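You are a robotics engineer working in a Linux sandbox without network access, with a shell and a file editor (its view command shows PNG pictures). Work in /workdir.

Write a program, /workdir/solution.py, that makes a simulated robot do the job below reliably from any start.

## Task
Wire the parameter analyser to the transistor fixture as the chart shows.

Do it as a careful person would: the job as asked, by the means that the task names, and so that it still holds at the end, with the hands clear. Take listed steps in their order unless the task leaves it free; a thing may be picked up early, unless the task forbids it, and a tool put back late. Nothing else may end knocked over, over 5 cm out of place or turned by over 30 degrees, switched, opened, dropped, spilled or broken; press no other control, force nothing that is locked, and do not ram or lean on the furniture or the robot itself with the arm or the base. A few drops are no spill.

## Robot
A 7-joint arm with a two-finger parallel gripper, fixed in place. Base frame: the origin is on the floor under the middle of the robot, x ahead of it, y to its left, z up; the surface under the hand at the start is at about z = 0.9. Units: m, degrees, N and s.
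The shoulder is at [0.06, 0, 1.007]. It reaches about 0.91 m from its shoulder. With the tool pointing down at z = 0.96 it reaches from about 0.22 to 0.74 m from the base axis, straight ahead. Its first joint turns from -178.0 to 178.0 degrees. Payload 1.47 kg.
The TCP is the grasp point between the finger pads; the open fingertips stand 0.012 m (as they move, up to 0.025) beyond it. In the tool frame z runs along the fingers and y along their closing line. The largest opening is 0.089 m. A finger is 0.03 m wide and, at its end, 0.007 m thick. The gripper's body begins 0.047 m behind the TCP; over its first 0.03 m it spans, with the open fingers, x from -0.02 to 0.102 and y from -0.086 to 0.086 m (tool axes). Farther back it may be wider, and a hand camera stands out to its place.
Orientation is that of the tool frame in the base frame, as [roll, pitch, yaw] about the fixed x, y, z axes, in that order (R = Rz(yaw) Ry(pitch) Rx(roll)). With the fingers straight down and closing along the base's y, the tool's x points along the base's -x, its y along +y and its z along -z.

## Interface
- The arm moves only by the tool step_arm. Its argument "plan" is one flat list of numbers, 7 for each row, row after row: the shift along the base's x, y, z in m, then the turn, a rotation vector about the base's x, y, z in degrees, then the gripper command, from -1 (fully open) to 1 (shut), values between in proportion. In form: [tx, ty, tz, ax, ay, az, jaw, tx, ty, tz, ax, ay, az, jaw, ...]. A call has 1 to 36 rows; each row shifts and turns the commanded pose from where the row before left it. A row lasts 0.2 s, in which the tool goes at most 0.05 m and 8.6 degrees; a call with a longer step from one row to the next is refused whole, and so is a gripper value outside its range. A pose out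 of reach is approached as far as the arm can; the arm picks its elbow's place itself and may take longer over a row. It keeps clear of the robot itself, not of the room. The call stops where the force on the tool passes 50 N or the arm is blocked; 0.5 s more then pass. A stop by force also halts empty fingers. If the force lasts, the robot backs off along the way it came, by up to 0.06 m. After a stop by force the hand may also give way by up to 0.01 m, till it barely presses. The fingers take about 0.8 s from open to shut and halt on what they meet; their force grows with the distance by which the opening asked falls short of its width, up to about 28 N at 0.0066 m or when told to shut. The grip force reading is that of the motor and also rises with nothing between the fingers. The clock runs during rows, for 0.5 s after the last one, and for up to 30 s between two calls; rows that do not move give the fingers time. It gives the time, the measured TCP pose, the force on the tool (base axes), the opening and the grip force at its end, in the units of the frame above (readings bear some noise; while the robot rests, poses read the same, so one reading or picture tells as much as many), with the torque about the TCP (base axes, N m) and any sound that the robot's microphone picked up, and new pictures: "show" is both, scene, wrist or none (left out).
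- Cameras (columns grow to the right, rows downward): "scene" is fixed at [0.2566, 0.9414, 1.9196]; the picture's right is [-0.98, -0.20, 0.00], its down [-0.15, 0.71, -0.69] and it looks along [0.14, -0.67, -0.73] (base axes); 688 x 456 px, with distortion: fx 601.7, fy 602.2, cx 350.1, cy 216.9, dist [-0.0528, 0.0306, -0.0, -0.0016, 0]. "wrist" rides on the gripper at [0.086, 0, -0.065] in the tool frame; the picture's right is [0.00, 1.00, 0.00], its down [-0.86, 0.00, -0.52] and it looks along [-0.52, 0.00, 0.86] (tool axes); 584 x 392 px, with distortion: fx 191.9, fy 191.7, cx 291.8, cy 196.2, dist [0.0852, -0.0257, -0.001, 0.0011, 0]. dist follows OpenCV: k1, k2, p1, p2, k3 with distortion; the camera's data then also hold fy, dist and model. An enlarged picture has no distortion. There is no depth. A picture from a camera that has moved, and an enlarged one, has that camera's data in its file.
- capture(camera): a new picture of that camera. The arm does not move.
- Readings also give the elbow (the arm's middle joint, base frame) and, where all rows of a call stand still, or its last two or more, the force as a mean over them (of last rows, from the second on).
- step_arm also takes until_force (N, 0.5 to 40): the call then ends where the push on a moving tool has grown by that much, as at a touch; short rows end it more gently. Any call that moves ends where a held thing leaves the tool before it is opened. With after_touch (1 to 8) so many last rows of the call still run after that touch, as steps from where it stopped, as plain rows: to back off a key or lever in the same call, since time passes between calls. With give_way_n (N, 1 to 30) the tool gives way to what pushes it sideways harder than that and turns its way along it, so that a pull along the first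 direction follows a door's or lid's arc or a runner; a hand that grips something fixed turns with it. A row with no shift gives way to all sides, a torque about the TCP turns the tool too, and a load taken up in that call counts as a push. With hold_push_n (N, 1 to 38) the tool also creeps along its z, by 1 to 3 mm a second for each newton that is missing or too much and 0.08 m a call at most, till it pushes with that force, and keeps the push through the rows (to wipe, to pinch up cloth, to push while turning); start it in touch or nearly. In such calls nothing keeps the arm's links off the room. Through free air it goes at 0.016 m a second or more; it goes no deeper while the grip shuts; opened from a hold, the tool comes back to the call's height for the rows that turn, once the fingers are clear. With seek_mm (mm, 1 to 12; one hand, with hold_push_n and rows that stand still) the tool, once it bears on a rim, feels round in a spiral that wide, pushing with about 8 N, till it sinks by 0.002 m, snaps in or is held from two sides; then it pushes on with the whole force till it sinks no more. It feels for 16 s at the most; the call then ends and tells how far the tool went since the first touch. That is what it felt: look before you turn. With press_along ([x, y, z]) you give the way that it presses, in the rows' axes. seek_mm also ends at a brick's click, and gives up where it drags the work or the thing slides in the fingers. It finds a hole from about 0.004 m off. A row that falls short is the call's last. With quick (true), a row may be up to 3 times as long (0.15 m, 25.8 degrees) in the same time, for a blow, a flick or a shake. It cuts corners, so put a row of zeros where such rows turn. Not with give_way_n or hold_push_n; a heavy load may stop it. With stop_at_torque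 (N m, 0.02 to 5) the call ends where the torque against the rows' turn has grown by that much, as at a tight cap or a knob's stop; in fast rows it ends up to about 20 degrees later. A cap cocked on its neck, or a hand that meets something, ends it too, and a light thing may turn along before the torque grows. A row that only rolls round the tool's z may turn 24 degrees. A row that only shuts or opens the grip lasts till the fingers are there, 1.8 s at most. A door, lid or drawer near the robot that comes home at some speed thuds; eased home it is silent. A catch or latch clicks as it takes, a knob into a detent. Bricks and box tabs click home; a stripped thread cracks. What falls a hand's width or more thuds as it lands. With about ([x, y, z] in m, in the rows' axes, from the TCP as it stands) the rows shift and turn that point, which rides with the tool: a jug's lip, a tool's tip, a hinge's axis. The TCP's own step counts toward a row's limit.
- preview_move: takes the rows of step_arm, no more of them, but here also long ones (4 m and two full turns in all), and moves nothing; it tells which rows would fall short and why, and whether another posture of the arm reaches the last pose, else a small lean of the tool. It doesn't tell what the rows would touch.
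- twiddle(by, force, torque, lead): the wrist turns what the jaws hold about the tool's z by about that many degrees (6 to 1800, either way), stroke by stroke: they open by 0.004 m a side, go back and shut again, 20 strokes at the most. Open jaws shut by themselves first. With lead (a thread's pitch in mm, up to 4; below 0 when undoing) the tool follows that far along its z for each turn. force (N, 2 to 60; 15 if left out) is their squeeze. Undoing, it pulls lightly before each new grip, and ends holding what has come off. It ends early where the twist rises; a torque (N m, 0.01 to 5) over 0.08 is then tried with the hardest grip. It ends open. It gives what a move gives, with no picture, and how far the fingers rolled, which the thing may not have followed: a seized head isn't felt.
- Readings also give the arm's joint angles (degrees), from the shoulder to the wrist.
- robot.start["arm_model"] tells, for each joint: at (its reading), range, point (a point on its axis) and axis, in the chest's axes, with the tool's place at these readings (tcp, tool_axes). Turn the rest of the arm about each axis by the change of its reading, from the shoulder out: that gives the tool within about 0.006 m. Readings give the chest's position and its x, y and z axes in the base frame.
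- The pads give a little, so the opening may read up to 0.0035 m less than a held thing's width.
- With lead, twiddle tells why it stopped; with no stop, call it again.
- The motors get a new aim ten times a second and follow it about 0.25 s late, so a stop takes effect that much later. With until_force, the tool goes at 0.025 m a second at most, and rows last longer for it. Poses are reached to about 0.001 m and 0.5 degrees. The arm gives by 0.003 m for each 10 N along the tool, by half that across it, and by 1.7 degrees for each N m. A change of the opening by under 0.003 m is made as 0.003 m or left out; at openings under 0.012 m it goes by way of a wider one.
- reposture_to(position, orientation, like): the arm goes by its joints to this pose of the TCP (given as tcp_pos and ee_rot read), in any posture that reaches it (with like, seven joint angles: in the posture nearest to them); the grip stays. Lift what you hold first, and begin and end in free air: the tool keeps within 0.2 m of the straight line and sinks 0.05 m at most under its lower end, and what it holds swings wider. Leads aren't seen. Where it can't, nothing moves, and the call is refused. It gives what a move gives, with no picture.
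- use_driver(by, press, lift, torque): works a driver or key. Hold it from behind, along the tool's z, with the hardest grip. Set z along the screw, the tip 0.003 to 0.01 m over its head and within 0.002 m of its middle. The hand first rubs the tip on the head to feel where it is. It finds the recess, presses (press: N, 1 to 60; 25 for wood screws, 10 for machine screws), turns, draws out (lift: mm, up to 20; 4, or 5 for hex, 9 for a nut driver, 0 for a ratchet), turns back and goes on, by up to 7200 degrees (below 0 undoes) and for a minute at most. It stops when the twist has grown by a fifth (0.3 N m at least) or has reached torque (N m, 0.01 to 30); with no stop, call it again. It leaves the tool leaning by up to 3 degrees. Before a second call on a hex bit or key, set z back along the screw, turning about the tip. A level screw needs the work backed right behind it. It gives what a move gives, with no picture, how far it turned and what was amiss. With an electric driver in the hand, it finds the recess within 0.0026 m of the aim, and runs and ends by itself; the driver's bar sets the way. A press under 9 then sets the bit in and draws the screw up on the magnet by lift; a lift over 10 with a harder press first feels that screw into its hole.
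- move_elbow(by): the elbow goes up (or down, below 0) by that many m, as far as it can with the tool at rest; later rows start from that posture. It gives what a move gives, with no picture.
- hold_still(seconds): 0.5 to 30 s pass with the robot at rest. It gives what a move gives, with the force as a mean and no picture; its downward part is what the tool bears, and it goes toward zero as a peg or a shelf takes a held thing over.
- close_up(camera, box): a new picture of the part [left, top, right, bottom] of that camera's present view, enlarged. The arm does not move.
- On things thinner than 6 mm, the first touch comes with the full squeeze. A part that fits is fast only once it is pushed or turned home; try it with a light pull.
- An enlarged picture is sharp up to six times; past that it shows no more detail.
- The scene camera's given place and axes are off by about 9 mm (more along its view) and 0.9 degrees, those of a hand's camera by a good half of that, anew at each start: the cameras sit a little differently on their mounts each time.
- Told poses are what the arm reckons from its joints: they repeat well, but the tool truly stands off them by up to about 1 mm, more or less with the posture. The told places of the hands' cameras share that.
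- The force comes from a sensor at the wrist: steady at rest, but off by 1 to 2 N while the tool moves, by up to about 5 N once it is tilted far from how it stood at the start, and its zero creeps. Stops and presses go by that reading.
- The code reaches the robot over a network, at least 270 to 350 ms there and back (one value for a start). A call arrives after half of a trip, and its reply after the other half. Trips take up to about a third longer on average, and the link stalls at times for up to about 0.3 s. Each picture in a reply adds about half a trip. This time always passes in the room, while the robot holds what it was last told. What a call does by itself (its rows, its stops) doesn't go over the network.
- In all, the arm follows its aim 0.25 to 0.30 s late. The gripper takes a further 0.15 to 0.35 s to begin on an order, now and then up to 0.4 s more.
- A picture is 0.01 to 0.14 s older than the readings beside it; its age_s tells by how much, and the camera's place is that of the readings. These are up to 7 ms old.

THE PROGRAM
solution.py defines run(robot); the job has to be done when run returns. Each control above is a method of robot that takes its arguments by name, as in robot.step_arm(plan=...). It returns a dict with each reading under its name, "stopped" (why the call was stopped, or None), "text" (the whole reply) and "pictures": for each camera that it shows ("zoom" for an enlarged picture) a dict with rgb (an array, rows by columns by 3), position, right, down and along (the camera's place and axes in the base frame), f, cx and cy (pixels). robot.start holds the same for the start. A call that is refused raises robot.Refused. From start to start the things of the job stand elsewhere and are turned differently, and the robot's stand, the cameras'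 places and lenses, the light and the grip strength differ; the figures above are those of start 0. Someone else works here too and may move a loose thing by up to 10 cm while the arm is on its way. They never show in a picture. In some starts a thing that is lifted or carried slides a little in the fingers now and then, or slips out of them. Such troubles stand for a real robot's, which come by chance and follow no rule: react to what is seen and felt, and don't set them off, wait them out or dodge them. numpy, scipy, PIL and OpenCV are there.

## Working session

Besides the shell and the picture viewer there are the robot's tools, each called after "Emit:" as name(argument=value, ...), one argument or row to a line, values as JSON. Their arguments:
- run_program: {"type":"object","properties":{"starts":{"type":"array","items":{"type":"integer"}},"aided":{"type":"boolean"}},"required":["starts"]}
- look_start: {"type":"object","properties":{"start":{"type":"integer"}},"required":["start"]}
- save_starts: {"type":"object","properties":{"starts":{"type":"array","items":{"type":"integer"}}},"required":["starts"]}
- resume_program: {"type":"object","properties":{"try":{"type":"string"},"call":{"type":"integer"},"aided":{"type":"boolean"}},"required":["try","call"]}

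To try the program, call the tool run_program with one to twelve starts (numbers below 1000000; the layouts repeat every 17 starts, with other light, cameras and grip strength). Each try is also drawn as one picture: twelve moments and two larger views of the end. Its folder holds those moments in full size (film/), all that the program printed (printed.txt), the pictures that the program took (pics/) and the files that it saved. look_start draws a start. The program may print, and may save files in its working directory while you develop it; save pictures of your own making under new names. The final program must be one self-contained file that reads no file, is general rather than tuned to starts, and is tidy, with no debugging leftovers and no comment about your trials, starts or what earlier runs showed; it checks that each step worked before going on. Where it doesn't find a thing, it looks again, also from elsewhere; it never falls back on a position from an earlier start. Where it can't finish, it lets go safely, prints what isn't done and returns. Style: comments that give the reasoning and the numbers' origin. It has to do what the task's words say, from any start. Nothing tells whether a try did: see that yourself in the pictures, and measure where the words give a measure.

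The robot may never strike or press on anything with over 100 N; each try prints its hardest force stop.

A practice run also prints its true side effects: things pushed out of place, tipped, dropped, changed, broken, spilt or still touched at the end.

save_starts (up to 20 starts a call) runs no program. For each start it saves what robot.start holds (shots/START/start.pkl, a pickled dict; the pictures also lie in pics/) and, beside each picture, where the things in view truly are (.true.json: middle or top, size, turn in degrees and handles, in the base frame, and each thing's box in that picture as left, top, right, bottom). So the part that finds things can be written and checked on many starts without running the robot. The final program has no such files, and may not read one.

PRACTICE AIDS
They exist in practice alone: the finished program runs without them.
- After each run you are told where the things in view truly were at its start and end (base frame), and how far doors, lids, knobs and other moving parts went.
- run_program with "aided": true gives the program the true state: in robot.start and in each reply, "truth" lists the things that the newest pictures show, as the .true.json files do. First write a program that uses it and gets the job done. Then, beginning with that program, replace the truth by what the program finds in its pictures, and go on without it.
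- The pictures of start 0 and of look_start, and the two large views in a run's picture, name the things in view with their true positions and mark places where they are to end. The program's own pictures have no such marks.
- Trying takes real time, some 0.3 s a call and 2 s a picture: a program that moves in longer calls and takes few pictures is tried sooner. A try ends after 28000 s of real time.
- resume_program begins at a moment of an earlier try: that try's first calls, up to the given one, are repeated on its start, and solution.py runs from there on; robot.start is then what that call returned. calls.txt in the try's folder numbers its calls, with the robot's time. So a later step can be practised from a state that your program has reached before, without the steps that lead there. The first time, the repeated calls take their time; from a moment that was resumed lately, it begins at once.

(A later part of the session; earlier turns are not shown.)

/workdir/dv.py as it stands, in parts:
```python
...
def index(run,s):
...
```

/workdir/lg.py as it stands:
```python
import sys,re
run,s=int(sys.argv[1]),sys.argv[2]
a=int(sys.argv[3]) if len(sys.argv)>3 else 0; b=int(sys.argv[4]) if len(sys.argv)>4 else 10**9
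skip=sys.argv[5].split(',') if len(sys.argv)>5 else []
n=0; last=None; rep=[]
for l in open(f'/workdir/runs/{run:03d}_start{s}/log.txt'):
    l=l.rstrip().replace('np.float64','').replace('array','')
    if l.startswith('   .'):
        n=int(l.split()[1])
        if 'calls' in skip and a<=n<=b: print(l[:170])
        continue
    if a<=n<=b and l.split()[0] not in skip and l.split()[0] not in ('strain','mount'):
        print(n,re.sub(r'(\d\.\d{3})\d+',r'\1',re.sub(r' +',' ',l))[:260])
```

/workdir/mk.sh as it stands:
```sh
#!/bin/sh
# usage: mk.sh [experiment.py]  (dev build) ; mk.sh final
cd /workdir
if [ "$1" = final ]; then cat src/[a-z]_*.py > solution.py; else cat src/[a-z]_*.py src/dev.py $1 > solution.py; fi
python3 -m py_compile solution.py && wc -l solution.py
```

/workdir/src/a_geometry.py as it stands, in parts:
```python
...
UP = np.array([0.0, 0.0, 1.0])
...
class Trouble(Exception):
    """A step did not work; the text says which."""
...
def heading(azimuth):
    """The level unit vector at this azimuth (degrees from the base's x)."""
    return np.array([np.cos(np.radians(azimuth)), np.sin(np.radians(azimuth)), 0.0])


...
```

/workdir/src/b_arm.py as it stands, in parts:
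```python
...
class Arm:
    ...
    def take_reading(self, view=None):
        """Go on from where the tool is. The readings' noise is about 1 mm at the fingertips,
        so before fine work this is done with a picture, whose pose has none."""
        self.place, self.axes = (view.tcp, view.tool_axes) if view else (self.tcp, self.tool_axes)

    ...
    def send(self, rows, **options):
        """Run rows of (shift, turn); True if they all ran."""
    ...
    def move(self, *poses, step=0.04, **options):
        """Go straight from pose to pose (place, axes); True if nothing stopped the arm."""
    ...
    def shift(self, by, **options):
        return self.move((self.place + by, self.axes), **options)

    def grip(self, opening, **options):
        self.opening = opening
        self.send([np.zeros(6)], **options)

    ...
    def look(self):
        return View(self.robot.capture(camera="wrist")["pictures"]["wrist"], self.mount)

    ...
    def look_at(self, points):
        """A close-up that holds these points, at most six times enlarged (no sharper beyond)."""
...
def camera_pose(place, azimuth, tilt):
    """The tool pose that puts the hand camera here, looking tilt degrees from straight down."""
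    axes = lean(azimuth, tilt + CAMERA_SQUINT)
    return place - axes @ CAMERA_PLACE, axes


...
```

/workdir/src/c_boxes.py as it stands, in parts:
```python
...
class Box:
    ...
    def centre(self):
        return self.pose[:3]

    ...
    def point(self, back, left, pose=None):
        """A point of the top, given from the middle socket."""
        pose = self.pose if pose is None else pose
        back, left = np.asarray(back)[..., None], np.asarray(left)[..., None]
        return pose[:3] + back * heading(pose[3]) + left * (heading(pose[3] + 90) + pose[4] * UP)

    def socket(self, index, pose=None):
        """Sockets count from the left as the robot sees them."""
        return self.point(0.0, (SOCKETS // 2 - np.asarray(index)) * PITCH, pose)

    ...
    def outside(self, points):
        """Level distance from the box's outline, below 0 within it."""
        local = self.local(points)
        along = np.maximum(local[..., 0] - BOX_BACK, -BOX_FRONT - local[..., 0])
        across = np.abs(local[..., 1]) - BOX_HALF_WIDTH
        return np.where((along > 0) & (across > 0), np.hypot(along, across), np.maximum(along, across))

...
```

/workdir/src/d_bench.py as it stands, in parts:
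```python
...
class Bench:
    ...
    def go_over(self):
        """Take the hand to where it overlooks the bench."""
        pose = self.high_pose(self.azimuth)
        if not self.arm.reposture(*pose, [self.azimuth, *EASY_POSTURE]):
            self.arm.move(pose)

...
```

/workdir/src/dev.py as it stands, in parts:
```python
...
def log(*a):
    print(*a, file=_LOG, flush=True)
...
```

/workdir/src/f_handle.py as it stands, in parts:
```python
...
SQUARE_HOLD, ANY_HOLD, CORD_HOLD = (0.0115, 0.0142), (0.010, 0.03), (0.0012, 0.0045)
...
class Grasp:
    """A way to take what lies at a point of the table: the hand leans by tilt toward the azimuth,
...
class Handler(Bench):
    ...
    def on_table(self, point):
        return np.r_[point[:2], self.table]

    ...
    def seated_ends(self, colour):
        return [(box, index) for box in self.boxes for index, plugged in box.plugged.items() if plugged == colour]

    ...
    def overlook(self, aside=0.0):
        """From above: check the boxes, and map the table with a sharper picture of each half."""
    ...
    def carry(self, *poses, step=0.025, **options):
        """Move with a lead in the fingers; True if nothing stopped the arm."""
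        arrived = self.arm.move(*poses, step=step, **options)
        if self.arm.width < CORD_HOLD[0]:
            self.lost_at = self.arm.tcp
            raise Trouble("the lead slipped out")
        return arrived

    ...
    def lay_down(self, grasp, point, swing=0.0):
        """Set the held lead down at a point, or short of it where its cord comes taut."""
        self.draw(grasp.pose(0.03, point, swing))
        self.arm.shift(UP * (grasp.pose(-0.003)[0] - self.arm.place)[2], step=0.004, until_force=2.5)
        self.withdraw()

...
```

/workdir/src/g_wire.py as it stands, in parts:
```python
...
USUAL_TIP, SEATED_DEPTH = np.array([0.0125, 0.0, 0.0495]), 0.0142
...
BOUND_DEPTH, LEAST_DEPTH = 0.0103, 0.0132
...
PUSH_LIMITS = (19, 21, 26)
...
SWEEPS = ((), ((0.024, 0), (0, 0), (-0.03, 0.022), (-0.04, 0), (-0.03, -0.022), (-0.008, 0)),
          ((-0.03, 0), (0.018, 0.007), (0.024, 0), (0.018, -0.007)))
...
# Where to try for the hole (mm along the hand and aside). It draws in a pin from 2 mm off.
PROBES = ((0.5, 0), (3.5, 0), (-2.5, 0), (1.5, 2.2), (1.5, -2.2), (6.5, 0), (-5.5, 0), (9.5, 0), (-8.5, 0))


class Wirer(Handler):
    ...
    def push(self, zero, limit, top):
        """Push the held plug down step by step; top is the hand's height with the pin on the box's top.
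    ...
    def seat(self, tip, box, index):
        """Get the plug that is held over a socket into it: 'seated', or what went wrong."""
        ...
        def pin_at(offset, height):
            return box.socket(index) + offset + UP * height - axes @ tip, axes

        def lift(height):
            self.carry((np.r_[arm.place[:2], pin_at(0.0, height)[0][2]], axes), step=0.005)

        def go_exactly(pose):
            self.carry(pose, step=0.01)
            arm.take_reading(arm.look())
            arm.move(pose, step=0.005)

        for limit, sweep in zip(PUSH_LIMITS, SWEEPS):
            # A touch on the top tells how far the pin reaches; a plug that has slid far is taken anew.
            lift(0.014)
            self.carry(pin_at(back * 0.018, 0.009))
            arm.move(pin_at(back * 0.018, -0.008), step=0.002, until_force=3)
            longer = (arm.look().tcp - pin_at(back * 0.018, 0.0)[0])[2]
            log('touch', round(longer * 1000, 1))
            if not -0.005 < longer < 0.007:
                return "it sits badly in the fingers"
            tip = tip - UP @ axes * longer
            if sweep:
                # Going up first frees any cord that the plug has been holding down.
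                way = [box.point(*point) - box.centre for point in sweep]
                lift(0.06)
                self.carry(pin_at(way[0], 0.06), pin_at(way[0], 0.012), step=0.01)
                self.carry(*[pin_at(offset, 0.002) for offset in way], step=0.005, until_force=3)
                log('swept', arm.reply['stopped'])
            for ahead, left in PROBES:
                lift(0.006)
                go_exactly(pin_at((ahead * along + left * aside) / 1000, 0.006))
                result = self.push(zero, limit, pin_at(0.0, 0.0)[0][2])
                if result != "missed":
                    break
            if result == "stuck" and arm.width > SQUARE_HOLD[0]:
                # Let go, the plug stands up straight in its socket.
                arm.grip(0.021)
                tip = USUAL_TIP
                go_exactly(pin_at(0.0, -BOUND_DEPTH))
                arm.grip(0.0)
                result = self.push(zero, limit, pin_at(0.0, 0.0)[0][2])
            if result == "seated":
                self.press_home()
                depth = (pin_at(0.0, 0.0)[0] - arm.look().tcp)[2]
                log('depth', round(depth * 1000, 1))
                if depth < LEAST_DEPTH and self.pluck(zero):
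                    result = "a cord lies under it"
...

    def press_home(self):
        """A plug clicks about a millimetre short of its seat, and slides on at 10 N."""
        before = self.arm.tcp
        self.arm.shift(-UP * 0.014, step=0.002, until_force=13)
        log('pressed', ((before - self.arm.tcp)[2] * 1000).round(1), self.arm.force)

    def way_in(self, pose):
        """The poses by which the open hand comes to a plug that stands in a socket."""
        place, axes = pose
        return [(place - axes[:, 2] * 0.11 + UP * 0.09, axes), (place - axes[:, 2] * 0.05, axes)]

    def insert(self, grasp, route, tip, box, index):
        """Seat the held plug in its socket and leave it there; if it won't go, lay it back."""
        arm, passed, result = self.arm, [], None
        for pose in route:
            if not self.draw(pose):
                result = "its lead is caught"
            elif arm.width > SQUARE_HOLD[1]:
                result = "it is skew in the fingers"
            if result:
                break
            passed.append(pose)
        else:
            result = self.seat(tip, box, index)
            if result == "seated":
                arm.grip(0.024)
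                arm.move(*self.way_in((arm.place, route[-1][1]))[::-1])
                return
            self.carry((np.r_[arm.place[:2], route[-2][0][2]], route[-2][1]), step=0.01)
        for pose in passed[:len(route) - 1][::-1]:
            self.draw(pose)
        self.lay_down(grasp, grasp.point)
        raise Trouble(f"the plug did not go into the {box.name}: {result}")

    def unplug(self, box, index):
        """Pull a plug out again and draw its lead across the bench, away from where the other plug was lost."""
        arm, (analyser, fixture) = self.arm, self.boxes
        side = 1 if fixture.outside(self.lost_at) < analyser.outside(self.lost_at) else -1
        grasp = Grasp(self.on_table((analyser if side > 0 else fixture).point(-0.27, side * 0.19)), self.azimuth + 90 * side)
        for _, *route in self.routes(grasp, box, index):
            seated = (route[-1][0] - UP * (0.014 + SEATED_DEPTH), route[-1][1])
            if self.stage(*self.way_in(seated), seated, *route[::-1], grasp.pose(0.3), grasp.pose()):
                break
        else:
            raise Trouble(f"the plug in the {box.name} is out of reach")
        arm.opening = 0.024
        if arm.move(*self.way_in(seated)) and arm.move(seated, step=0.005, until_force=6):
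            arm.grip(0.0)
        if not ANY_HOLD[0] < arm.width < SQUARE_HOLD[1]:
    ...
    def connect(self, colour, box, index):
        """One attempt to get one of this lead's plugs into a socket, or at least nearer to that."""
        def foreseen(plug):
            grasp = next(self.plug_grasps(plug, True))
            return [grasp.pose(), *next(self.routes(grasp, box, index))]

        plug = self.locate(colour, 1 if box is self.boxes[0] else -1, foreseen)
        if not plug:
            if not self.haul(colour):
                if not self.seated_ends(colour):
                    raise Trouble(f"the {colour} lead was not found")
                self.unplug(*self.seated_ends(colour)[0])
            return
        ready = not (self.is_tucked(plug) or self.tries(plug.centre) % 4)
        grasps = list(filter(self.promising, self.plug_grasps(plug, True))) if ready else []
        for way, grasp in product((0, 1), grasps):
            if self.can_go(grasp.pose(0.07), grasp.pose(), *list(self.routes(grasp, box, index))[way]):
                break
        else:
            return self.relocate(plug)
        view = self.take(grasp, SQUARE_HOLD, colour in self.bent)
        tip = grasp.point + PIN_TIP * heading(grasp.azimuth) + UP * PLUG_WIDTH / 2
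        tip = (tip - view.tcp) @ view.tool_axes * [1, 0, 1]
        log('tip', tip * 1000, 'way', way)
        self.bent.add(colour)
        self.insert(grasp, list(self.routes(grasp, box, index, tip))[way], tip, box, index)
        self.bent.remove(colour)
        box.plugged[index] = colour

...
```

View /workdir/v/a.png

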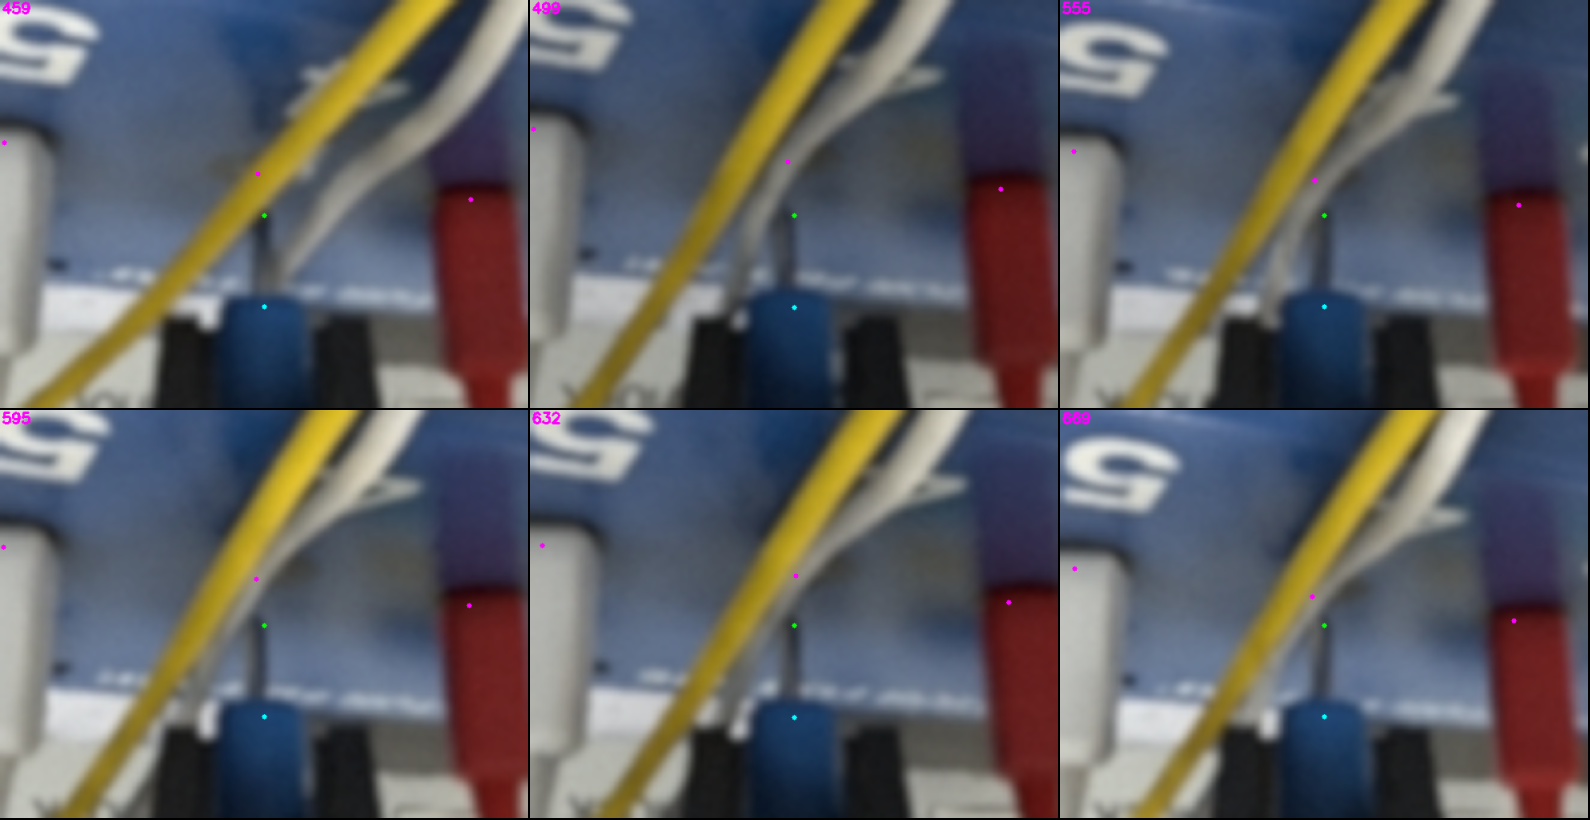

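```bash
cd /workdir && python3 - <<'EOF'
p='src/g_wire.py'; s=open(p).read()
old=s[s.index("        def go_exactly(pose):"):s.index("    def press_home(self):")]
new='''        def go_exactly(pose):
            self.carry(pose, step=0.01)
            arm.take_reading(arm.look())
            arm.move(pose, step=0.005)

        def regrip():
            """Let go, the plug stands up straight in its socket."""
            nonlocal tip
            tip = USUAL_TIP
            arm.grip(0.021)
            go_exactly(pin_at(0.0, -BOUND_DEPTH))
            arm.grip(0.0)

        for limit, sweep in zip(PUSH_LIMITS, SWEEPS):
            # A touch on the top tells how far the pin reaches; a plug that has slid far is taken anew.
            lift(0.014)
            self.carry(pin_at(back * 0.018, 0.009))
            arm.move(pin_at(back * 0.018, -0.008), step=0.002, until_force=3)
            longer = (arm.look().tcp - pin_at(back * 0.018, 0.0)[0])[2]
            log('touch', round(longer * 1000, 1))
            if not -0.005 < longer < 0.007:
                return "it sits badly in the fingers"
            tip = tip - UP @ axes * longer
            if sweep:
                # Going up first frees any cord that the plug has been holding down.
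                way = [box.point(*point) - box.centre for point in sweep]
                lift(0.06)
                self.carry(pin_at(way[0], 0.06), pin_at(way[0], 0.012), step=0.01)
                self.carry(*[pin_at(offset, 0.002) for offset in way], step=0.005, until_force=3)
                log('swept', arm.reply['stopped'])
            for ahead, left in PROBES:
                lift(0.006)
                go_exactly(pin_at((ahead * along + left * aside) / 1000, 0.006))
                result = self.push(zero, limit, pin_at(0.0, 0.0)[0][2])
                if result != "missed":
                    break
            if result == "stuck" and arm.width > SQUARE_HOLD[0]:
                regrip()
                result = self.push(zero, limit, pin_at(0.0, 0.0)[0][2])
            if result == "seated":
                self.press_home()
                depth = (pin_at(0.0, 0.0)[0] - arm.look().tcp)[2]
                log('depth', round(depth * 1000, 1))
                if depth > LEAST_DEPTH:
                    return result
            elif result == "missed":
                return "the hole was not found"
            elif arm.width < SQUARE_HOLD[0]:
                return "it slid in the fingers"
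            regrip()
            if not self.pluck(zero):
                return "seated"
        return BLOCKED

    def pluck(self, zero):
        """Pull the held plug out, so briskly that the light box can't follow; True if it came."""
        self.arm.shift(UP * 0.022)
        came = (zero - self.arm.force)[2] < 6
        log('plucked', self.arm.heard, self.arm.force - zero)
        if came:
            self.arm.heard = ""
        else:
            self.arm.shift(-UP * 0.022, step=0.002)
        return came

'''
s=s.replace(old,new)
s=s.replace('''        self.lay_down(grasp, grasp.point)
        raise Trouble(f"the plug did not go into the {box.name}: {result}")

    def unplug(self, box, index):
        """Pull a plug out again and draw its lead across the bench, away from where the other plug was lost."""
        arm, (analyser, fixture) = self.arm, self.boxes
        side = 1 if fixture.outside(self.lost_at) < analyser.outside(self.lost_at) else -1
        grasp = Grasp(self.on_table((analyser if side > 0 else fixture).point(-0.27, side * 0.19)), self.azimuth + 90 * side)
''','''        self.lay_down(grasp, grasp.point)
        if result == BLOCKED:
            self.unblock(box, index)
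        raise Trouble(f"the plug did not go into the {box.name}: {result}")

    def unblock(self, box, index):
        """Take out the plug whose cord keeps springing back over a socket; it is put in again later.
        Cords arch toward the other box, so it is the nearest one on the outer side."""
        side = 1 if box is self.boxes[0] else -1
        outer = [other for other in box.plugged if (index - other) * side > 0]
        if outer:
            self.unplug(box, min(outer, key=lambda other: abs(index - other)), box.point(-0.22, -0.07 * side), side)

    def unplug(self, box, index, place, side):
        """Pull a plug out again and lay it at a place on the bench, pointing to this side."""
        arm, grasp = self.arm, Grasp(self.on_table(place), self.azimuth + 90 * side)
''')
s=s.replace('''                self.unplug(*self.seated_ends(colour)[0])
''','''                # Drawn across the bench by its seated end, the lead brings the lost plug into the open.
                analyser, fixture = self.boxes
                away, side = (analyser, 1) if fixture.outside(self.lost_at) < analyser.outside(self.lost_at) else (fixture, -1)
                self.unplug(*self.seated_ends(colour)[0], away.point(-0.27, side * 0.19), side)
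''')
s=s.replace('''PROBES = (''','''PROBES = (''').replace('''(9.5, 0), (-8.5, 0))
''','''(9.5, 0), (-8.5, 0))
BLOCKED = "a cord stays under it"
''')
open(p,'w').write(s)
EOF
cat e_res.py > e_x.py && cat >> e_x.py <<'EOF'
_SPAN=1300
_CASES={651.6:([12.98,0,50.459],1,0,'orange'),771.8:([13.414,0,50.119],1,3,'blue'),1403.9:([13.297,0,49.723],1,0,'orange'),1217.8:([13.422,0,50.087],1,0,'orange'),733.2:([13.039,0,49.122],1,0,'orange'),1210.3:([12.131,0,49.647],0,6,'white')}
def experiment(w,ends):
    t=w.arm.robot.start['t']; tip,b,i,colour=_CASES[min(_CASES,key=lambda k:abs(k-t))]
    box=w.boxes[b]; w.arm.opening=0.0
    for x in w.boxes: x.home=x.centre.copy()
    w.arm.take_reading(w.arm.look())
    axes=w.arm.axes
    r=w.seat(np.array(tip)/1000,box,i); log('RESULT',r); print(r)
    if r=='seated':
        w.arm.grip(0.024); w.arm.move(*w.way_in((w.arm.place,axes))[::-1])
        w.go_over(); w.arm.move(camera_pose(box.point(-0.18,0.0)+UP*0.14,box.azimuth,45)); w.arm.look_at([box.socket(i)+d for d in (UP*0.05+w.left*0.05,-UP*0.02-w.left*0.05)])
        w.overlook()
EOF
./mk.sh e_x.py; python3 lg.py 44 107 370 400 none | cut -c1-200
```

```text
2025 solution.py
377 push seated 9.7:3(1) 9.9:7(3) 10.0:8(1) 9.8:12(2) 9.9:14(1) R 10.7:14(2) 10.9:16(2) 12.4:16(1)
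378 pressed 0.7 [3.5 2.7 0.7]
380 ===== blue fixture 3
385 rough [(([ 0.295, -0.223, 0.907]), (-123.1), 0.82)]
388 close [(([ 0.297 , -0.222 , 0.908]), (-124.6), 0.95)]
388 others [('black', ([ 0.368, -0.223, 0.908]), (-90.1), 0.62)]
388 take [ 0.297 -0.222 0.900] az -125 tilt 50 roll 0 open 0.022 crowding 0.0
390 landed -0.1
392 width 0.013
392 tip [13.414 0. 50.119] way 0
```

Emit:
resume_program(
  try="044_start107",
  call=399,
)

```text
start 107: the program ran to its end; ended at 943 s after 132 calls; force stops 0; side effects: iv blue lead b is still touched; iv yellow lead is still touched; picture: runs/048_start107/film.png
truly, at the start (base frame, m): red lead middle [0.329, 0.01, 0.903]; red plug middle [0.327, 0.339, 0.906], turned 3.0 degrees; red plug middle [0.323, -0.317, 0.906], turned 179.0 degrees; orange lead middle [0.384, 0.127, 0.903]; orange plug middle [0.318, 0.452, 0.906], turned 11.0 degrees; orange plug middle [0.445, -0.198, 0.906], turned -168.0 degrees; blue lead middle [0.335, 0.111, 0.903]; blue plug middle [0.386, 0.438, 0.906], turned -8.0 degrees; blue plug middle [0.292, -0.218, 0.906], turned 172.0 degrees; green lead middle [0.423, -0.053, 0.902]; green plug middle [0.424, 0.279, 0.906], turned -1.0 degrees; green plug middle [0.422, -0.385, 0.906], turned 180.0 degrees; yellow lead middle [0.522, -0.043, 0.904]; yellow plug middle [0.525, 0.287, 0.906], turned -11.0 degrees; yellow plug middle [0.535, -0.375, 0.906], turned -179.0 degrees; black lead middle [0.384, 0.103, 0.903]
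truly, at the end (base frame, m): red lead middle [0.57, 0.09, 0.964]; red plug middle [0.625, 0.294, 0.983], turned 66.0 degrees; red plug middle [0.623, -0.127, 0.968], turned 117.0 degrees; orange lead middle [0.384, 0.127, 0.903]; orange plug middle [0.318, 0.452, 0.906], turned 11.0 degrees; orange plug middle [0.445, -0.198, 0.906], turned -168.0 degrees; blue lead middle [0.564, 0.022, 0.966]; blue plug middle [0.625, 0.218, 0.984], turned 67.0 degrees; blue plug middle [0.617, -0.169, 0.982], turned 114.0 degrees; green lead middle [0.423, -0.053, 0.902]; green plug middle [0.424, 0.279, 0.906], turned -1.0 degrees; green plug middle [0.422, -0.385, 0.906], turned 180.0 degrees; yellow lead middle [0.584, -0.065, 0.962]; yellow plug middle [0.625, 0.142, 0.983], turned 65.0 degrees; yellow plug middle [0.63, -0.241, 0.968], turned 119.0 degrees; black lead middle [0.384, 0.103, 0.903]
the hole was not found
```

```bash
cd /workdir; python3 lg.py 48 107 0 400 none | cut -c1-200; python3 lg.py 48 107 1 62 calls | grep "^   \." | cut -c1-105
```

```text
0 RESUMED /workdir/runs/044_start107 step 771.8 [0.604, -0.173, 1.017] F
0 boxes [[0.624, 0.180, 0.971, -0.047, -0.001], [0.625, -0.164, 0.956, 3.314, 0.000]] table 0.900 az 1.414
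0 [{4: 'yellow', 6: 'white', 0: 'red', 2: 'blue'}, {5: 'yellow', 4: 'white', 2: 'red'}]
5 touch -0.6
22 push stuck 3.4:3(1) 4.4:5(3) 7.0:5(1) 8.3:7(1) 9.1:10(2) 9.5:13(2) 10.3:16(3) R 11.8:14(2) 11.7:16(1) 12.0:21(4)
36 push stuck 10.9:6(2) 11.0:9(4) 11.2:12(3) 11.2:16(3) R 11.6:16(2) 11.5:20(3)
42 plucked [ 0.1 0.7 -0.3]
46 touch 0.9
49 swept None
58 push missed 1.5:4(2) 1.6:9(5)
67 push missed 0.4:4(1) 0.5:9(3)
76 push missed 0.6:4(2) 0.5:9(3)
85 push missed 0.4:4(2) 0.6:9(3)
94 push missed 0.4:4(2) 0.5:9(3)
104 push missed 0.5:5(3) 0.5:8(1) 0.5:11(3)
113 push missed 0.5:6(3) 0.7:8(2)
122 push missed 0.4:4(2) 0.6:9(3)
131 push missed 0.3:4(0) 0.4:10(4)
131 RESULT the hole was not found
   . 1 capture wrist
   . 2 step 774.2 [0.6048, -0.1732, 1.0167] F [0.2, 0.0, -0.1] w 0.0133 q [71, -22, -90, 120, 12, 31, 123
   . 3 step 775.3 [0.6223, -0.1742, 1.0116] F [-0.4, -0.2, 0.1] w 0.0133 q [80, -23, -97, 117, 11, 30, 12
   . 4 step 777.7 [0.6224, -0.1736, 1.0023] F [-0.1, 0.0, 0.6] w 0.0133 q [81, -23, -99, 118, 10, 29, 123
   . 5 capture wrist
   . 6 step 779.6 [0.6231, -0.1732, 1.009] F [-0.4, 0.1, -0.2] w 0.0133 q [81, -23, -98, 117, 11, 30, 124
   . 7 step 780.9 [0.6058, -0.1726, 1.0081] F [0.1, 0.1, -0.1] w 0.0133 q [73, -22, -91, 121, 12, 29, 122
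   . 8 capture wrist
   . 9 step 782.5 [0.605, -0.1747, 1.0083] F [0.1, 0.2, 0.0] w 0.0133 q [73, -22, -92, 121, 12, 30, 122]
   . 10 step 784.5 [0.6053, -0.1742, 0.9991] F [0.1, 0.1, -0.9] w 0.0133 q [74, -22, -93, 121, 12, 28, 12
   . 11 step 785.6 [0.6054, -0.1742, 0.9993] F [-1.0, 0.7, 2.8] w 0.0133 q [74, -23, -93, 121, 12, 28, 12
   . 12 step 786.7 [0.6053, -0.1742, 0.9983] F [-2.4, 1.3, 5.1] w 0.0133 q [74, -23, -93, 122, 12, 28, 12
   . 13 step 787.8 [0.6052, -0.174, 0.9957] F [0.6, 0.4, 4.8] w 0.0133 q [74, -23, -93, 122, 12, 27, 121]
   . 14 step 788.9 [0.6053, -0.174, 0.9944] F [-1.2, 0.3, 6.7] w 0.0133 q [75, -23, -94, 122, 12, 27, 121
   . 15 step 790.0 [0.6052, -0.1741, 0.9936] F [-1.8, 1.0, 9.9] w 0.0133 q [75, -23, -94, 122, 12, 27, 12
   . 16 step 791.1 [0.6053, -0.1741, 0.9932] F [-1.3, 0.5, 12.6] w 0.0133 q [75, -23, -94, 122, 12, 27, 1
   . 17 step 792.3 [0.6053, -0.1741, 0.9924] F [-3.0, 0.8, 15.4] w 0.0133 q [75, -23, -94, 122, 12, 27, 1
   . 18 step 797.1 [0.605, -0.1744, 0.9909] F [-1.5, 0.6, 13.8] w 0.0133 q [75, -23, -94, 122, 13, 26, 12
   . 19 step 798.2 [0.6053, -0.1745, 0.991] F [-0.8, 0.2, 16.4] w 0.0133 q [76, -23, -95, 122, 13, 27, 12
   . 20 step 799.3 [0.6053, -0.1743, 0.9907] F [-3.3, 1.0, 21.3] w 0.0133 q [76, -23, -95, 122, 13, 27, 1
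   . 21 step 800.4 [0.6047, -0.1742, 0.9905] F [4.5, -1.2, 5.7] w 0.0133 q [74, -23, -94, 123, 13, 26, 12
   . 22 step 801.5 [0.605, -0.1743, 0.9906] F [3.5, -0.9, 2.8] w 0.0133 q [75, -23, -94, 123, 13, 26, 120
   . 23 step 803.5 [0.6049, -0.1742, 0.9908] F [0.1, 1.2, 0.6] w 0.0206 q [75, -23, -94, 123, 13, 26, 120
   . 24 step 804.6 [0.6043, -0.174, 0.9929] F [0.0, 0.9, 0.2] w 0.0206 q [74, -22, -94, 122, 13, 27, 120]
   . 25 capture wrist
   . 26 step 806.2 [0.6049, -0.1746, 0.9918] F [-0.2, 1.0, 0.3] w 0.0206 q [75, -23, -95, 122, 13, 28, 12
   . 27 step 808.5 [0.6039, -0.1753, 0.9913] F [0.3, -0.1, 1.2] w 0.0133 q [75, -23, -94, 122, 13, 28, 12
   . 28 step 809.9 [0.6039, -0.1753, 0.9913] F [0.3, -0.1, 1.0] w 0.0133 q [75, -23, -94, 122, 13, 28, 12
   . 29 step 811.0 [0.6039, -0.1748, 0.9914] F [-2.0, 0.8, 5.6] w 0.0133 q [75, -22, -94, 122, 13, 27, 12
   . 30 step 812.1 [0.6037, -0.175, 0.9913] F [-4.1, 1.2, 9.3] w 0.0133 q [75, -23, -94, 122, 13, 27, 120
   . 31 step 813.2 [0.6034, -0.175, 0.9911] F [-2.5, 1.1, 11.8] w 0.0133 q [74, -23, -94, 123, 14, 27, 11
   . 32 step 814.3 [0.6035, -0.1751, 0.9911] F [-2.9, 0.7, 16.4] w 0.0133 q [75, -23, -94, 123, 14, 27, 1
   . 33 step 819.2 [0.6037, -0.1753, 0.9907] F [-1.8, 0.3, 16.3] w 0.0133 q [75, -23, -94, 122, 14, 27, 1
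   . 34 step 820.3 [0.6038, -0.1752, 0.9908] F [-2.6, 1.6, 19.6] w 0.0133 q [75, -22, -94, 122, 14, 27, 1
   . 35 step 821.5 [0.6033, -0.1748, 0.9907] F [5.8, -1.8, 4.7] w 0.0133 q [74, -22, -93, 123, 14, 26, 11
   . 36 step 822.6 [0.6033, -0.1745, 0.9909] F [3.8, -1.4, 4.2] w 0.0133 q [74, -22, -93, 123, 14, 26, 11
   . 37 step 824.5 [0.6032, -0.1743, 0.9909] F [-0.4, 1.0, 0.1] w 0.0206 q [74, -22, -93, 123, 14, 26, 11
   . 38 step 825.7 [0.6039, -0.1732, 0.9921] F [-0.2, 0.4, 0.0] w 0.0206 q [75, -22, -94, 122, 14, 27, 11
   . 39 capture wrist
   . 40 step 827.3 [0.6044, -0.1748, 0.9913] F [-0.1, 1.1, 0.7] w 0.0206 q [75, -22, -95, 122, 14, 28, 12
   . 41 step 829.0 [0.6043, -0.175, 0.9914] F [0.2, 0.4, 0.8] w 0.0133 q [75, -22, -95, 122, 14, 28, 120]
   . 42 step 830.1 [0.604, -0.175, 1.0131] F [0.2, 0.5, -0.4] w 0.0129 q [72, -20, -91, 120, 15, 31, 121]
   . 43 step 831.2 [0.6041, -0.1748, 1.0159] F [0.2, 0.5, -0.3] w 0.0129 q [71, -20, -91, 120, 15, 31, 12
   . 44 step 832.3 [0.623, -0.1737, 1.0113] F [-0.2, 0.5, -0.4] w 0.0129 q [81, -21, -99, 117, 14, 30, 12
   . 45 step 834.5 [0.6221, -0.174, 1.0028] F [-0.3, 0.1, 0.9] w 0.0129 q [82, -22, -100, 118, 14, 29, 12
   . 46 capture wrist
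   . 47 step 838.8 [0.6225, -0.1741, 1.0629] F [0.2, 0.4, -0.2] w 0.0129 q [75, -18, -93, 111, 16, 38, 12
   . 48 step 841.7 [0.6293, -0.1731, 1.0158] F [0.1, 0.3, -0.2] w 0.0129 q [83, -21, -101, 115, 13, 31, 1
   . 49 step 849.0 [0.5979, -0.1756, 1.006] F [-0.1, 0.0, -0.4] w 0.0129 q [70, -20, -90, 122, 16, 30, 11
   . 50 step 850.1 [0.5974, -0.1754, 1.0085] F [0.2, 0.1, -0.3] w 0.0129 q [69, -20, -89, 122, 16, 30, 11
   . 51 step 851.4 [0.6059, -0.1744, 1.0092] F [0.1, 0.4, -0.1] w 0.0129 q [73, -20, -92, 120, 16, 30, 11
   . 52 capture wrist
   . 53 step 853.0 [0.605, -0.175, 1.0092] F [0.0, 0.3, -0.2] w 0.0129 q [73, -20, -92, 120, 16, 31, 119]
   . 54 step 854.8 [0.6054, -0.175, 1.0018] F [-0.3, 0.4, 0.2] w 0.0129 q [74, -20, -94, 121, 16, 30, 119
   . 55 step 855.9 [0.6051, -0.1746, 1.0017] F [-1.6, 0.0, 4.4] w 0.0129 q [74, -20, -93, 121, 16, 29, 11
   . 56 step 857.0 [0.6051, -0.1748, 1.0016] F [-4.4, 0.9, 9.3] w 0.0129 q [74, -21, -93, 121, 16, 29, 11
   . 57 step 858.2 [0.604, -0.1748, 1.0002] F [1.1, -0.6, 1.3] w 0.0129 q [74, -20, -93, 122, 16, 29, 118
   . 58 step 859.3 [0.604, -0.1748, 1.0002] F [1.5, -0.8, 1.5] w 0.0129 q [73, -20, -93, 122, 16, 29, 118
   . 59 step 860.6 [0.6035, -0.1736, 1.0088] F [0.4, 0.3, -0.3] w 0.0129 q [72, -20, -91, 121, 17, 30, 11
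   . 60 step 861.7 [0.6074, -0.1721, 1.0099] F [0.0, 0.4, -0.5] w 0.0129 q [74, -20, -93, 120, 17, 30, 11
   . 61 capture wrist
   . 62 step 863.3 [0.6081, -0.1727, 1.0085] F [0.1, 0.4, -0.4] w 0.0129 q [74, -20, -93, 120, 16, 30, 11
```

```bash
cd /workdir && for r in 039 041 044; do echo run $r; grep -c "^touch" runs/${r}_start*/log.txt | awk -F: '{s+=$2} END{print s" touches"}'; for d in runs/${r}_start*; do grep -E "^(push|touch|swept)" $d/log.txt | awk -v d=$d '{ if($1=="touch"){ if(l ~ /m/) print d, t, l; l=""; t=$2} else if($1=="swept") l=l" W"; else l=l" "substr($2,1,2)"("$3")" } END{if(l ~ /m/) print d,t,l}' | cut -c1-230; done; done
```

```text
run 039
13 touches
run 041
178 touches
runs/041_start100 -0.3  st(2.9:2(1)) st(9.1:4(3)) st(9.7:3(3)) W mi(-1.6:4(1)) mi(-1.5:2(1)) mi(-1.6:4(1)) mi(-1.6:4(1)) mi(-1.7:4(1)) mi(-1.5:3(1)) mi(-1.5:3(1)) mi(-1.7:2(1)) mi(-1.3:3(1))
runs/041_start95 -0.8  mi(0.3:3(1)) mi(0.0:3(1)) st(3.4:3(1)) se(9.7:4(1))
runs/041_start96 -1.3  st(3.7:4(4)) st(8.7:2(2)) st(9.6:4(2)) W mi(-2.1:4(2)) mi(-2.1:3(1)) mi(-2.0:3(1)) mi(-2.0:3(1)) mi(-2.0:3(1)) mi(-1.9:2(1)) st(-0.7:2(1)) st(9.4:3(1)) st(8.8:4(4)) W mi(-2.8:4(2)) mi(-2.6:3(0)) mi(-2.4:4(1)
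runs/041_start96 -4.1  mi(0.1:2(1)) mi(0.1:3(1)) mi(1.8:3(3)) mi(-0.3:4(1)) mi(0.1:3(1)) mi(-0.2:3(1)) mi(-0.2:3(1)) mi(-0.1:3(1)) mi(-0.1:3(1))
runs/041_start97 -0.4  st(4.0:2(2)) st(8.4:2(2)) st(9.0:2(1)) W mi(-1.8:4(1)) mi(-1.9:2(1)) mi(-1.9:2(1)) mi(-1.8:2(0)) mi(-2.1:3(0)) mi(-2.1:2(1)) se(-1.3:2(1))
runs/041_start99 -0.1  mi(0.1:4(0)) se(3.0:2(3))
run 044
176 touches
runs/044_start102 2.5  mi(0.3:4(1)) se(1.7:3(2))
runs/044_start105 -1.6  mi(-0.1:3(1)) mi(0.0:4(1)) st(2.8:3(3)) se(10.2:3(1))
runs/044_start112 2.2  mi(0.2:3(0)) mi(-0.2:3(0)) mi(0.2:3(1)) mi(0.1:4(1)) mi(0.3:3(1)) mi(3.0:3(1)) mi(0.4:3(1)) mi(0.5:4(2)) mi(0.3:3(0))
runs/044_start112 -0.3  mi(0.0:3(0)) st(3.0:2(2)) st(9.5:5(1)) se(9.9:4(2))
```

```bash
cd /workdir; grep -l seek_mm *.py bak/*/* 2>/dev/null; python3 lg.py 44 112 0 2000 rough,close,others,take,landed,width | grep -B3 -A12 "touch 2.2" | cut -c1-200
```

```text
249 order ['red', 'blue', 'yellow', 'white', 'orange', 'green', 'black']
249 ===== red analyser 0
261 tip [13.274 -0. 50.101] way 0
271 touch 2.2
281 push missed 0.2:3(0) 0.3:6(2) 0.2:9(3)
291 push missed -0.2:3(0) -0.1:7(2) -0.2:8(0)
301 push missed 0.2:3(1) 0.1:7(2) 0.2:8(1)
311 push missed 0.1:4(1) 0.1:6(0) 0.2:10(3)
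321 push missed 0.3:3(1) 0.3:6(1) 0.3:9(3)
336 push missed 3.0:3(1) 3.8:4(1) 4.3:7(1) 4.7:9(1) 4.7:11(2) 4.6:14(2) R 5.4:13(6) 5.5:16(2)
347 push missed 0.4:3(1) 0.5:5(1) 0.4:8(1) 0.5:11(1)
358 push missed 0.5:4(2) 0.7:6(0) 0.7:8(1) 0.5:11(1)
368 push missed 0.3:3(0) 0.4:7(3) 0.5:9(1)
380 TROUBLE the plug did not go into the analyser: missed
381 ===== red analyser 0
389 relocate to [0.342 0.370 0.900] swing -43.499 failures 1
```

```bash
cd /workdir && cat e_res.py > e_y.py && cat >> e_y.py <<'EOF'
_SPAN=400
def experiment(w,ends):
    arm=w.arm; box=w.boxes[1]; index=3; arm.opening=0.0
    arm.take_reading(arm.look()); axes=arm.axes; back=heading(box.azimuth)
    tip=np.array([13.414,0,50.119])/1000 - UP@axes*(-0.0006)
    along=np.cross(axes[:,1],UP); along*=np.sign(along@back); aside=np.cross(UP,along)
    zero=arm.force
    def pin_at(o,h): return box.socket(index)+o+UP*h-axes@tip, axes
    def exact(pose):
        arm.move(pose,step=0.01); arm.take_reading(arm.look()); arm.move(pose,step=0.005)
    for a,l,n in ((0,0,5),(3.5,0,5),(0,0,5),(0,3.5,5),(-3.5,0,5),(0,0,5),(5,-2,5),(0,0,5),(-6,0,8),(0,0,5)):
        exact(pin_at((a*along+l*aside)/1000,0.006))
        arm.shift(-UP*0.022,step=0.003,until_force=2.5)
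        d0=(pin_at(0,0)[0]-arm.tcp)[2]; t0=arm.reply['t']
        if d0<0.0018:
            arm.send([np.zeros(6)]*3,hold_push_n=n,seek_mm=6,press_along=[0,0,-1])
            log(arm.reply['text'].split('\n')[-3:], [x for x in arm.reply['text'].split('\n') if 'seek' in x or 'felt' in x or 'sank' in x])
        v=arm.look(); o=v.tcp-pin_at(0,0)[0]
        log('probe',a,l,'d0',round(d0*1000,1),'end',round(o@along*1000,1),round(o@aside*1000,1),round(-o[2]*1000,1),arm.force-zero,'dt',round(arm.reply['t']-t0,1))
        arm.take_reading(v); arm.shift(UP*0.014,step=0.005)
EOF
./mk.sh e_y.py
```

```text
2032 solution.py
```

Emit:
resume_program(
  try="044_start107",
  call=399,
)

```text
start 107: the program ran to its end; ended at 906 s after 70 calls; force stops 0; side effects: iv blue lead b is still touched; iv yellow lead is still touched; picture: runs/049_start107/film.png
truly, at the start (base frame, m): red lead middle [0.329, 0.01, 0.903]; red plug middle [0.327, 0.339, 0.906], turned 3.0 degrees; red plug middle [0.323, -0.317, 0.906], turned 179.0 degrees; orange lead middle [0.384, 0.127, 0.903]; orange plug middle [0.318, 0.452, 0.906], turned 11.0 degrees; orange plug middle [0.445, -0.198, 0.906], turned -168.0 degrees; blue lead middle [0.335, 0.111, 0.903]; blue plug middle [0.386, 0.438, 0.906], turned -8.0 degrees; blue plug middle [0.292, -0.218, 0.906], turned 172.0 degrees; green lead middle [0.423, -0.053, 0.902]; green plug middle [0.424, 0.279, 0.906], turned -1.0 degrees; green plug middle [0.422, -0.385, 0.906], turned 180.0 degrees; yellow lead middle [0.522, -0.043, 0.904]; yellow plug middle [0.525, 0.287, 0.906], turned -11.0 degrees; yellow plug middle [0.535, -0.375, 0.906], turned -179.0 degrees; black lead middle [0.384, 0.103, 0.903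]
truly, at the end (base frame, m): red lead middle [0.57, 0.09, 0.964]; red plug middle [0.625, 0.294, 0.983], turned 67.0 degrees; red plug middle [0.623, -0.127, 0.968], turned 117.0 degrees; orange lead middle [0.384, 0.127, 0.903]; orange plug middle [0.318, 0.452, 0.906], turned 11.0 degrees; orange plug middle [0.445, -0.198, 0.906], turned -168.0 degrees; blue lead middle [0.574, 0.014, 0.97]; blue plug middle [0.625, 0.218, 0.984], turned 68.0 degrees; blue plug middle [0.628, -0.164, 0.991], turned 114.0 degrees; green lead middle [0.423, -0.053, 0.902]; green plug middle [0.424, 0.279, 0.906], turned -1.0 degrees; green plug middle [0.422, -0.385, 0.906], turned 180.0 degrees; yellow lead middle [0.586, -0.059, 0.963]; yellow plug middle [0.625, 0.142, 0.983], turned 66.0 degrees; yellow plug middle [0.63, -0.241, 0.968], turned 119.0 degrees; black lead middle [0.384, 0.103, 0.903]
```

```bash
cd /workdir && grep -v "^   \." runs/049_start107/log.txt | cut -c1-420; grep "^   \." runs/049_start107/log.txt | grep -i -E "seek|felt|sank|spiral" | cut -c100-500 | head -12
```

```text
RESUMED /workdir/runs/044_start107 step 771.8 [0.6048, -0.173, 1.0174] F
mount [-0.0026519411649147256, -0.001636059028779809, -0.00518478272046557, 0.005928413189055226, 0.0044288417726108115, -0.0014579276883252756]
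boxes [[0.6245560367076524, 0.18085783081404438, 0.9716569203563693, -0.0478313973402149, -0.0017933437190091064], [0.6251359213122948, -0.16478293708048938, 0.9564173614197641, 3.314375780249833, 0.0001594247953411146]] table 0.9009173614197641 az 1.4146966506456407
[{4: 'yellow', 6: 'white', 0: 'red', 2: 'blue'}, {5: 'yellow', 4: 'white', 2: 'red'}]
probe 0 0 d0 1.9 end 0.4 0.2 1.5 [-0.2  0.3  0.6] dt 0.0
['chest position: [0.0, 0.0, 1.0069]', 'chest axes: [[1.0, 0.0, 0.0], [0.0, 1.0, 0.0], [0.0, 0.0, 1.0]]', 'stopped in row 3: it sank and bears again, or is held from two sides; the commanded pose is now the measured one'] ['stopped in row 3: it sank and bears again, or is held from two sides; the commanded pose is now the measured one']
probe 3.5 0 d0 0.5 end 0.3 -0.7 7.8 [0.6 0.3 0.6] dt 7.8
probe 0 0 d0 4.0 end 0.9 0.2 3.7 [ 0.3  0.3 -0.4] dt 0.0
['chest position: [0.0, 0.0, 1.0069]', 'chest axes: [[1.0, 0.0, 0.0], [0.0, 1.0, 0.0], [0.0, 0.0, 1.0]]', 'stopped in row 3: it sank and bears again, or is held from two sides; the commanded pose is now the measured one'] ['stopped in row 3: it sank and bears again, or is held from two sides; the commanded pose is now the measured one']
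probe 0 3.5 d0 0.4 end 0.3 0.7 6.3 [0.5 0.3 0.7] dt 5.6
['chest position: [0.0001, 0.0, 1.0069]', 'chest axes: [[1.0, 0.0, -0.0001], [0.0, 1.0, 0.0], [0.0001, 0.0, 1.0]]', 'stopped in row 3: it sank and bears again, or is held from two sides; the commanded pose is now the measured one'] ['stopped in row 3: it sank and bears again, or is held from two sides; the commanded pose is now the measured one']
probe -3.5 0 d0 0.5 end 1.8 -0.7 6.8 [ 1.5  0.4 -1.7] dt 7.9
['chest position: [0.0, 0.0, 1.0069]', 'chest axes: [[1.0, 0.0, 0.0], [0.0, 1.0, 0.0], [0.0, 0.0, 1.0]]', 'stopped in row 3: it sank and bears again, or is held from two sides; the commanded pose is now the measured one'] ['stopped in row 3: it sank and bears again, or is held from two sides; the commanded pose is now the measured one']
probe 0 0 d0 0.8 end 1.4 0.5 8.5 [0.8 0.5 1.1] dt 5.5
['chest position: [0.0, 0.0, 1.0069]', 'chest axes: [[1.0, 0.0, 0.0], [0.0, 1.0, 0.0], [0.0, 0.0, 1.0]]', 'stopped in row 3: it sank and bears again, or is held from two sides; the commanded pose is now the measured one'] ['stopped in row 3: it sank and bears again, or is held from two sides; the commanded pose is now the measured one']
probe 5 -2 d0 0.6 end 2.3 0.2 8.4 [ 0.6 -0.1  0.5] dt 9.1
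['chest position: [0.0, 0.0, 1.0069]', 'chest axes: [[1.0, 0.0, 0.0], [0.0, 1.0, 0.0], [0.0, 0.0, 1.0]]', 'stopped in row 3: it sank and bears again, or is held from two sides; the commanded pose is now the measured one'] ['stopped in row 3: it sank and bears again, or is held from two sides; the commanded pose is now the measured one']
probe 0 0 d0 0.7 end 1.8 -0.4 6.6 [1.1 0.6 1.1] dt 4.8
['the tool went since the first touch: [-0.0064, 0.0007, -0.0007]', 'chest position: [-0.0002, -0.0001, 1.0069]', 'chest axes: [[1.0, 0.0, 0.0002], [0.0, 1.0, 0.0001], [-0.0002, -0.0001, 1.0]]'] []
probe -6 0 d0 0.9 end -11.2 3.2 1.4 [-1.4 -4.2  9.2] dt 17.5
['chest position: [0.0, 0.0, 1.0069]', 'chest axes: [[1.0, 0.0, 0.0], [0.0, 1.0, 0.0], [0.0, 0.0, 1.0]]', 'stopped in row 3: it sank and bears again, or is held from two sides; the commanded pose is now the measured one'] ['stopped in row 3: it sank and bears again, or is held from two sides; the commanded pose is now the measured one']
probe 0 0 d0 1.6 end 3.7 -0.2 6.6 [1.1 0.1 0.8] dt 7.0
8, 119] stopped in row 3: it sank and bears again, or is held from t the tool went since the first touch: [-0.0028, -0.001, -0.0075] 
6, 119] stopped in row 3: it sank and bears again, or is held from t the tool went since the first touch: [0.0015, -0.0021, -0.0062] 
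28, 118] stopped in row 3: it sank and bears again, or is held from t the tool went since the first touch: [0.0049, 0.0015, -0.0063] 
6, 117] stopped in row 3: it sank and bears again, or is held from t the tool went since the first touch: [0.0, 0.0004, -0.0071] 
28, 117] stopped in row 3: it sank and bears again, or is held from t the tool went since the first touch: [-0.0034, 0.0011, -0.0078] 
8, 117] stopped in row 3: it sank and bears again, or is held from t the tool went since the first touch: [0.002, 0.0006, -0.006] 
27, 114] stopped in row 3: it sank and bears again, or is held from t the tool went since the first touch: [0.0038, 0.0021, -0.0053] 
```

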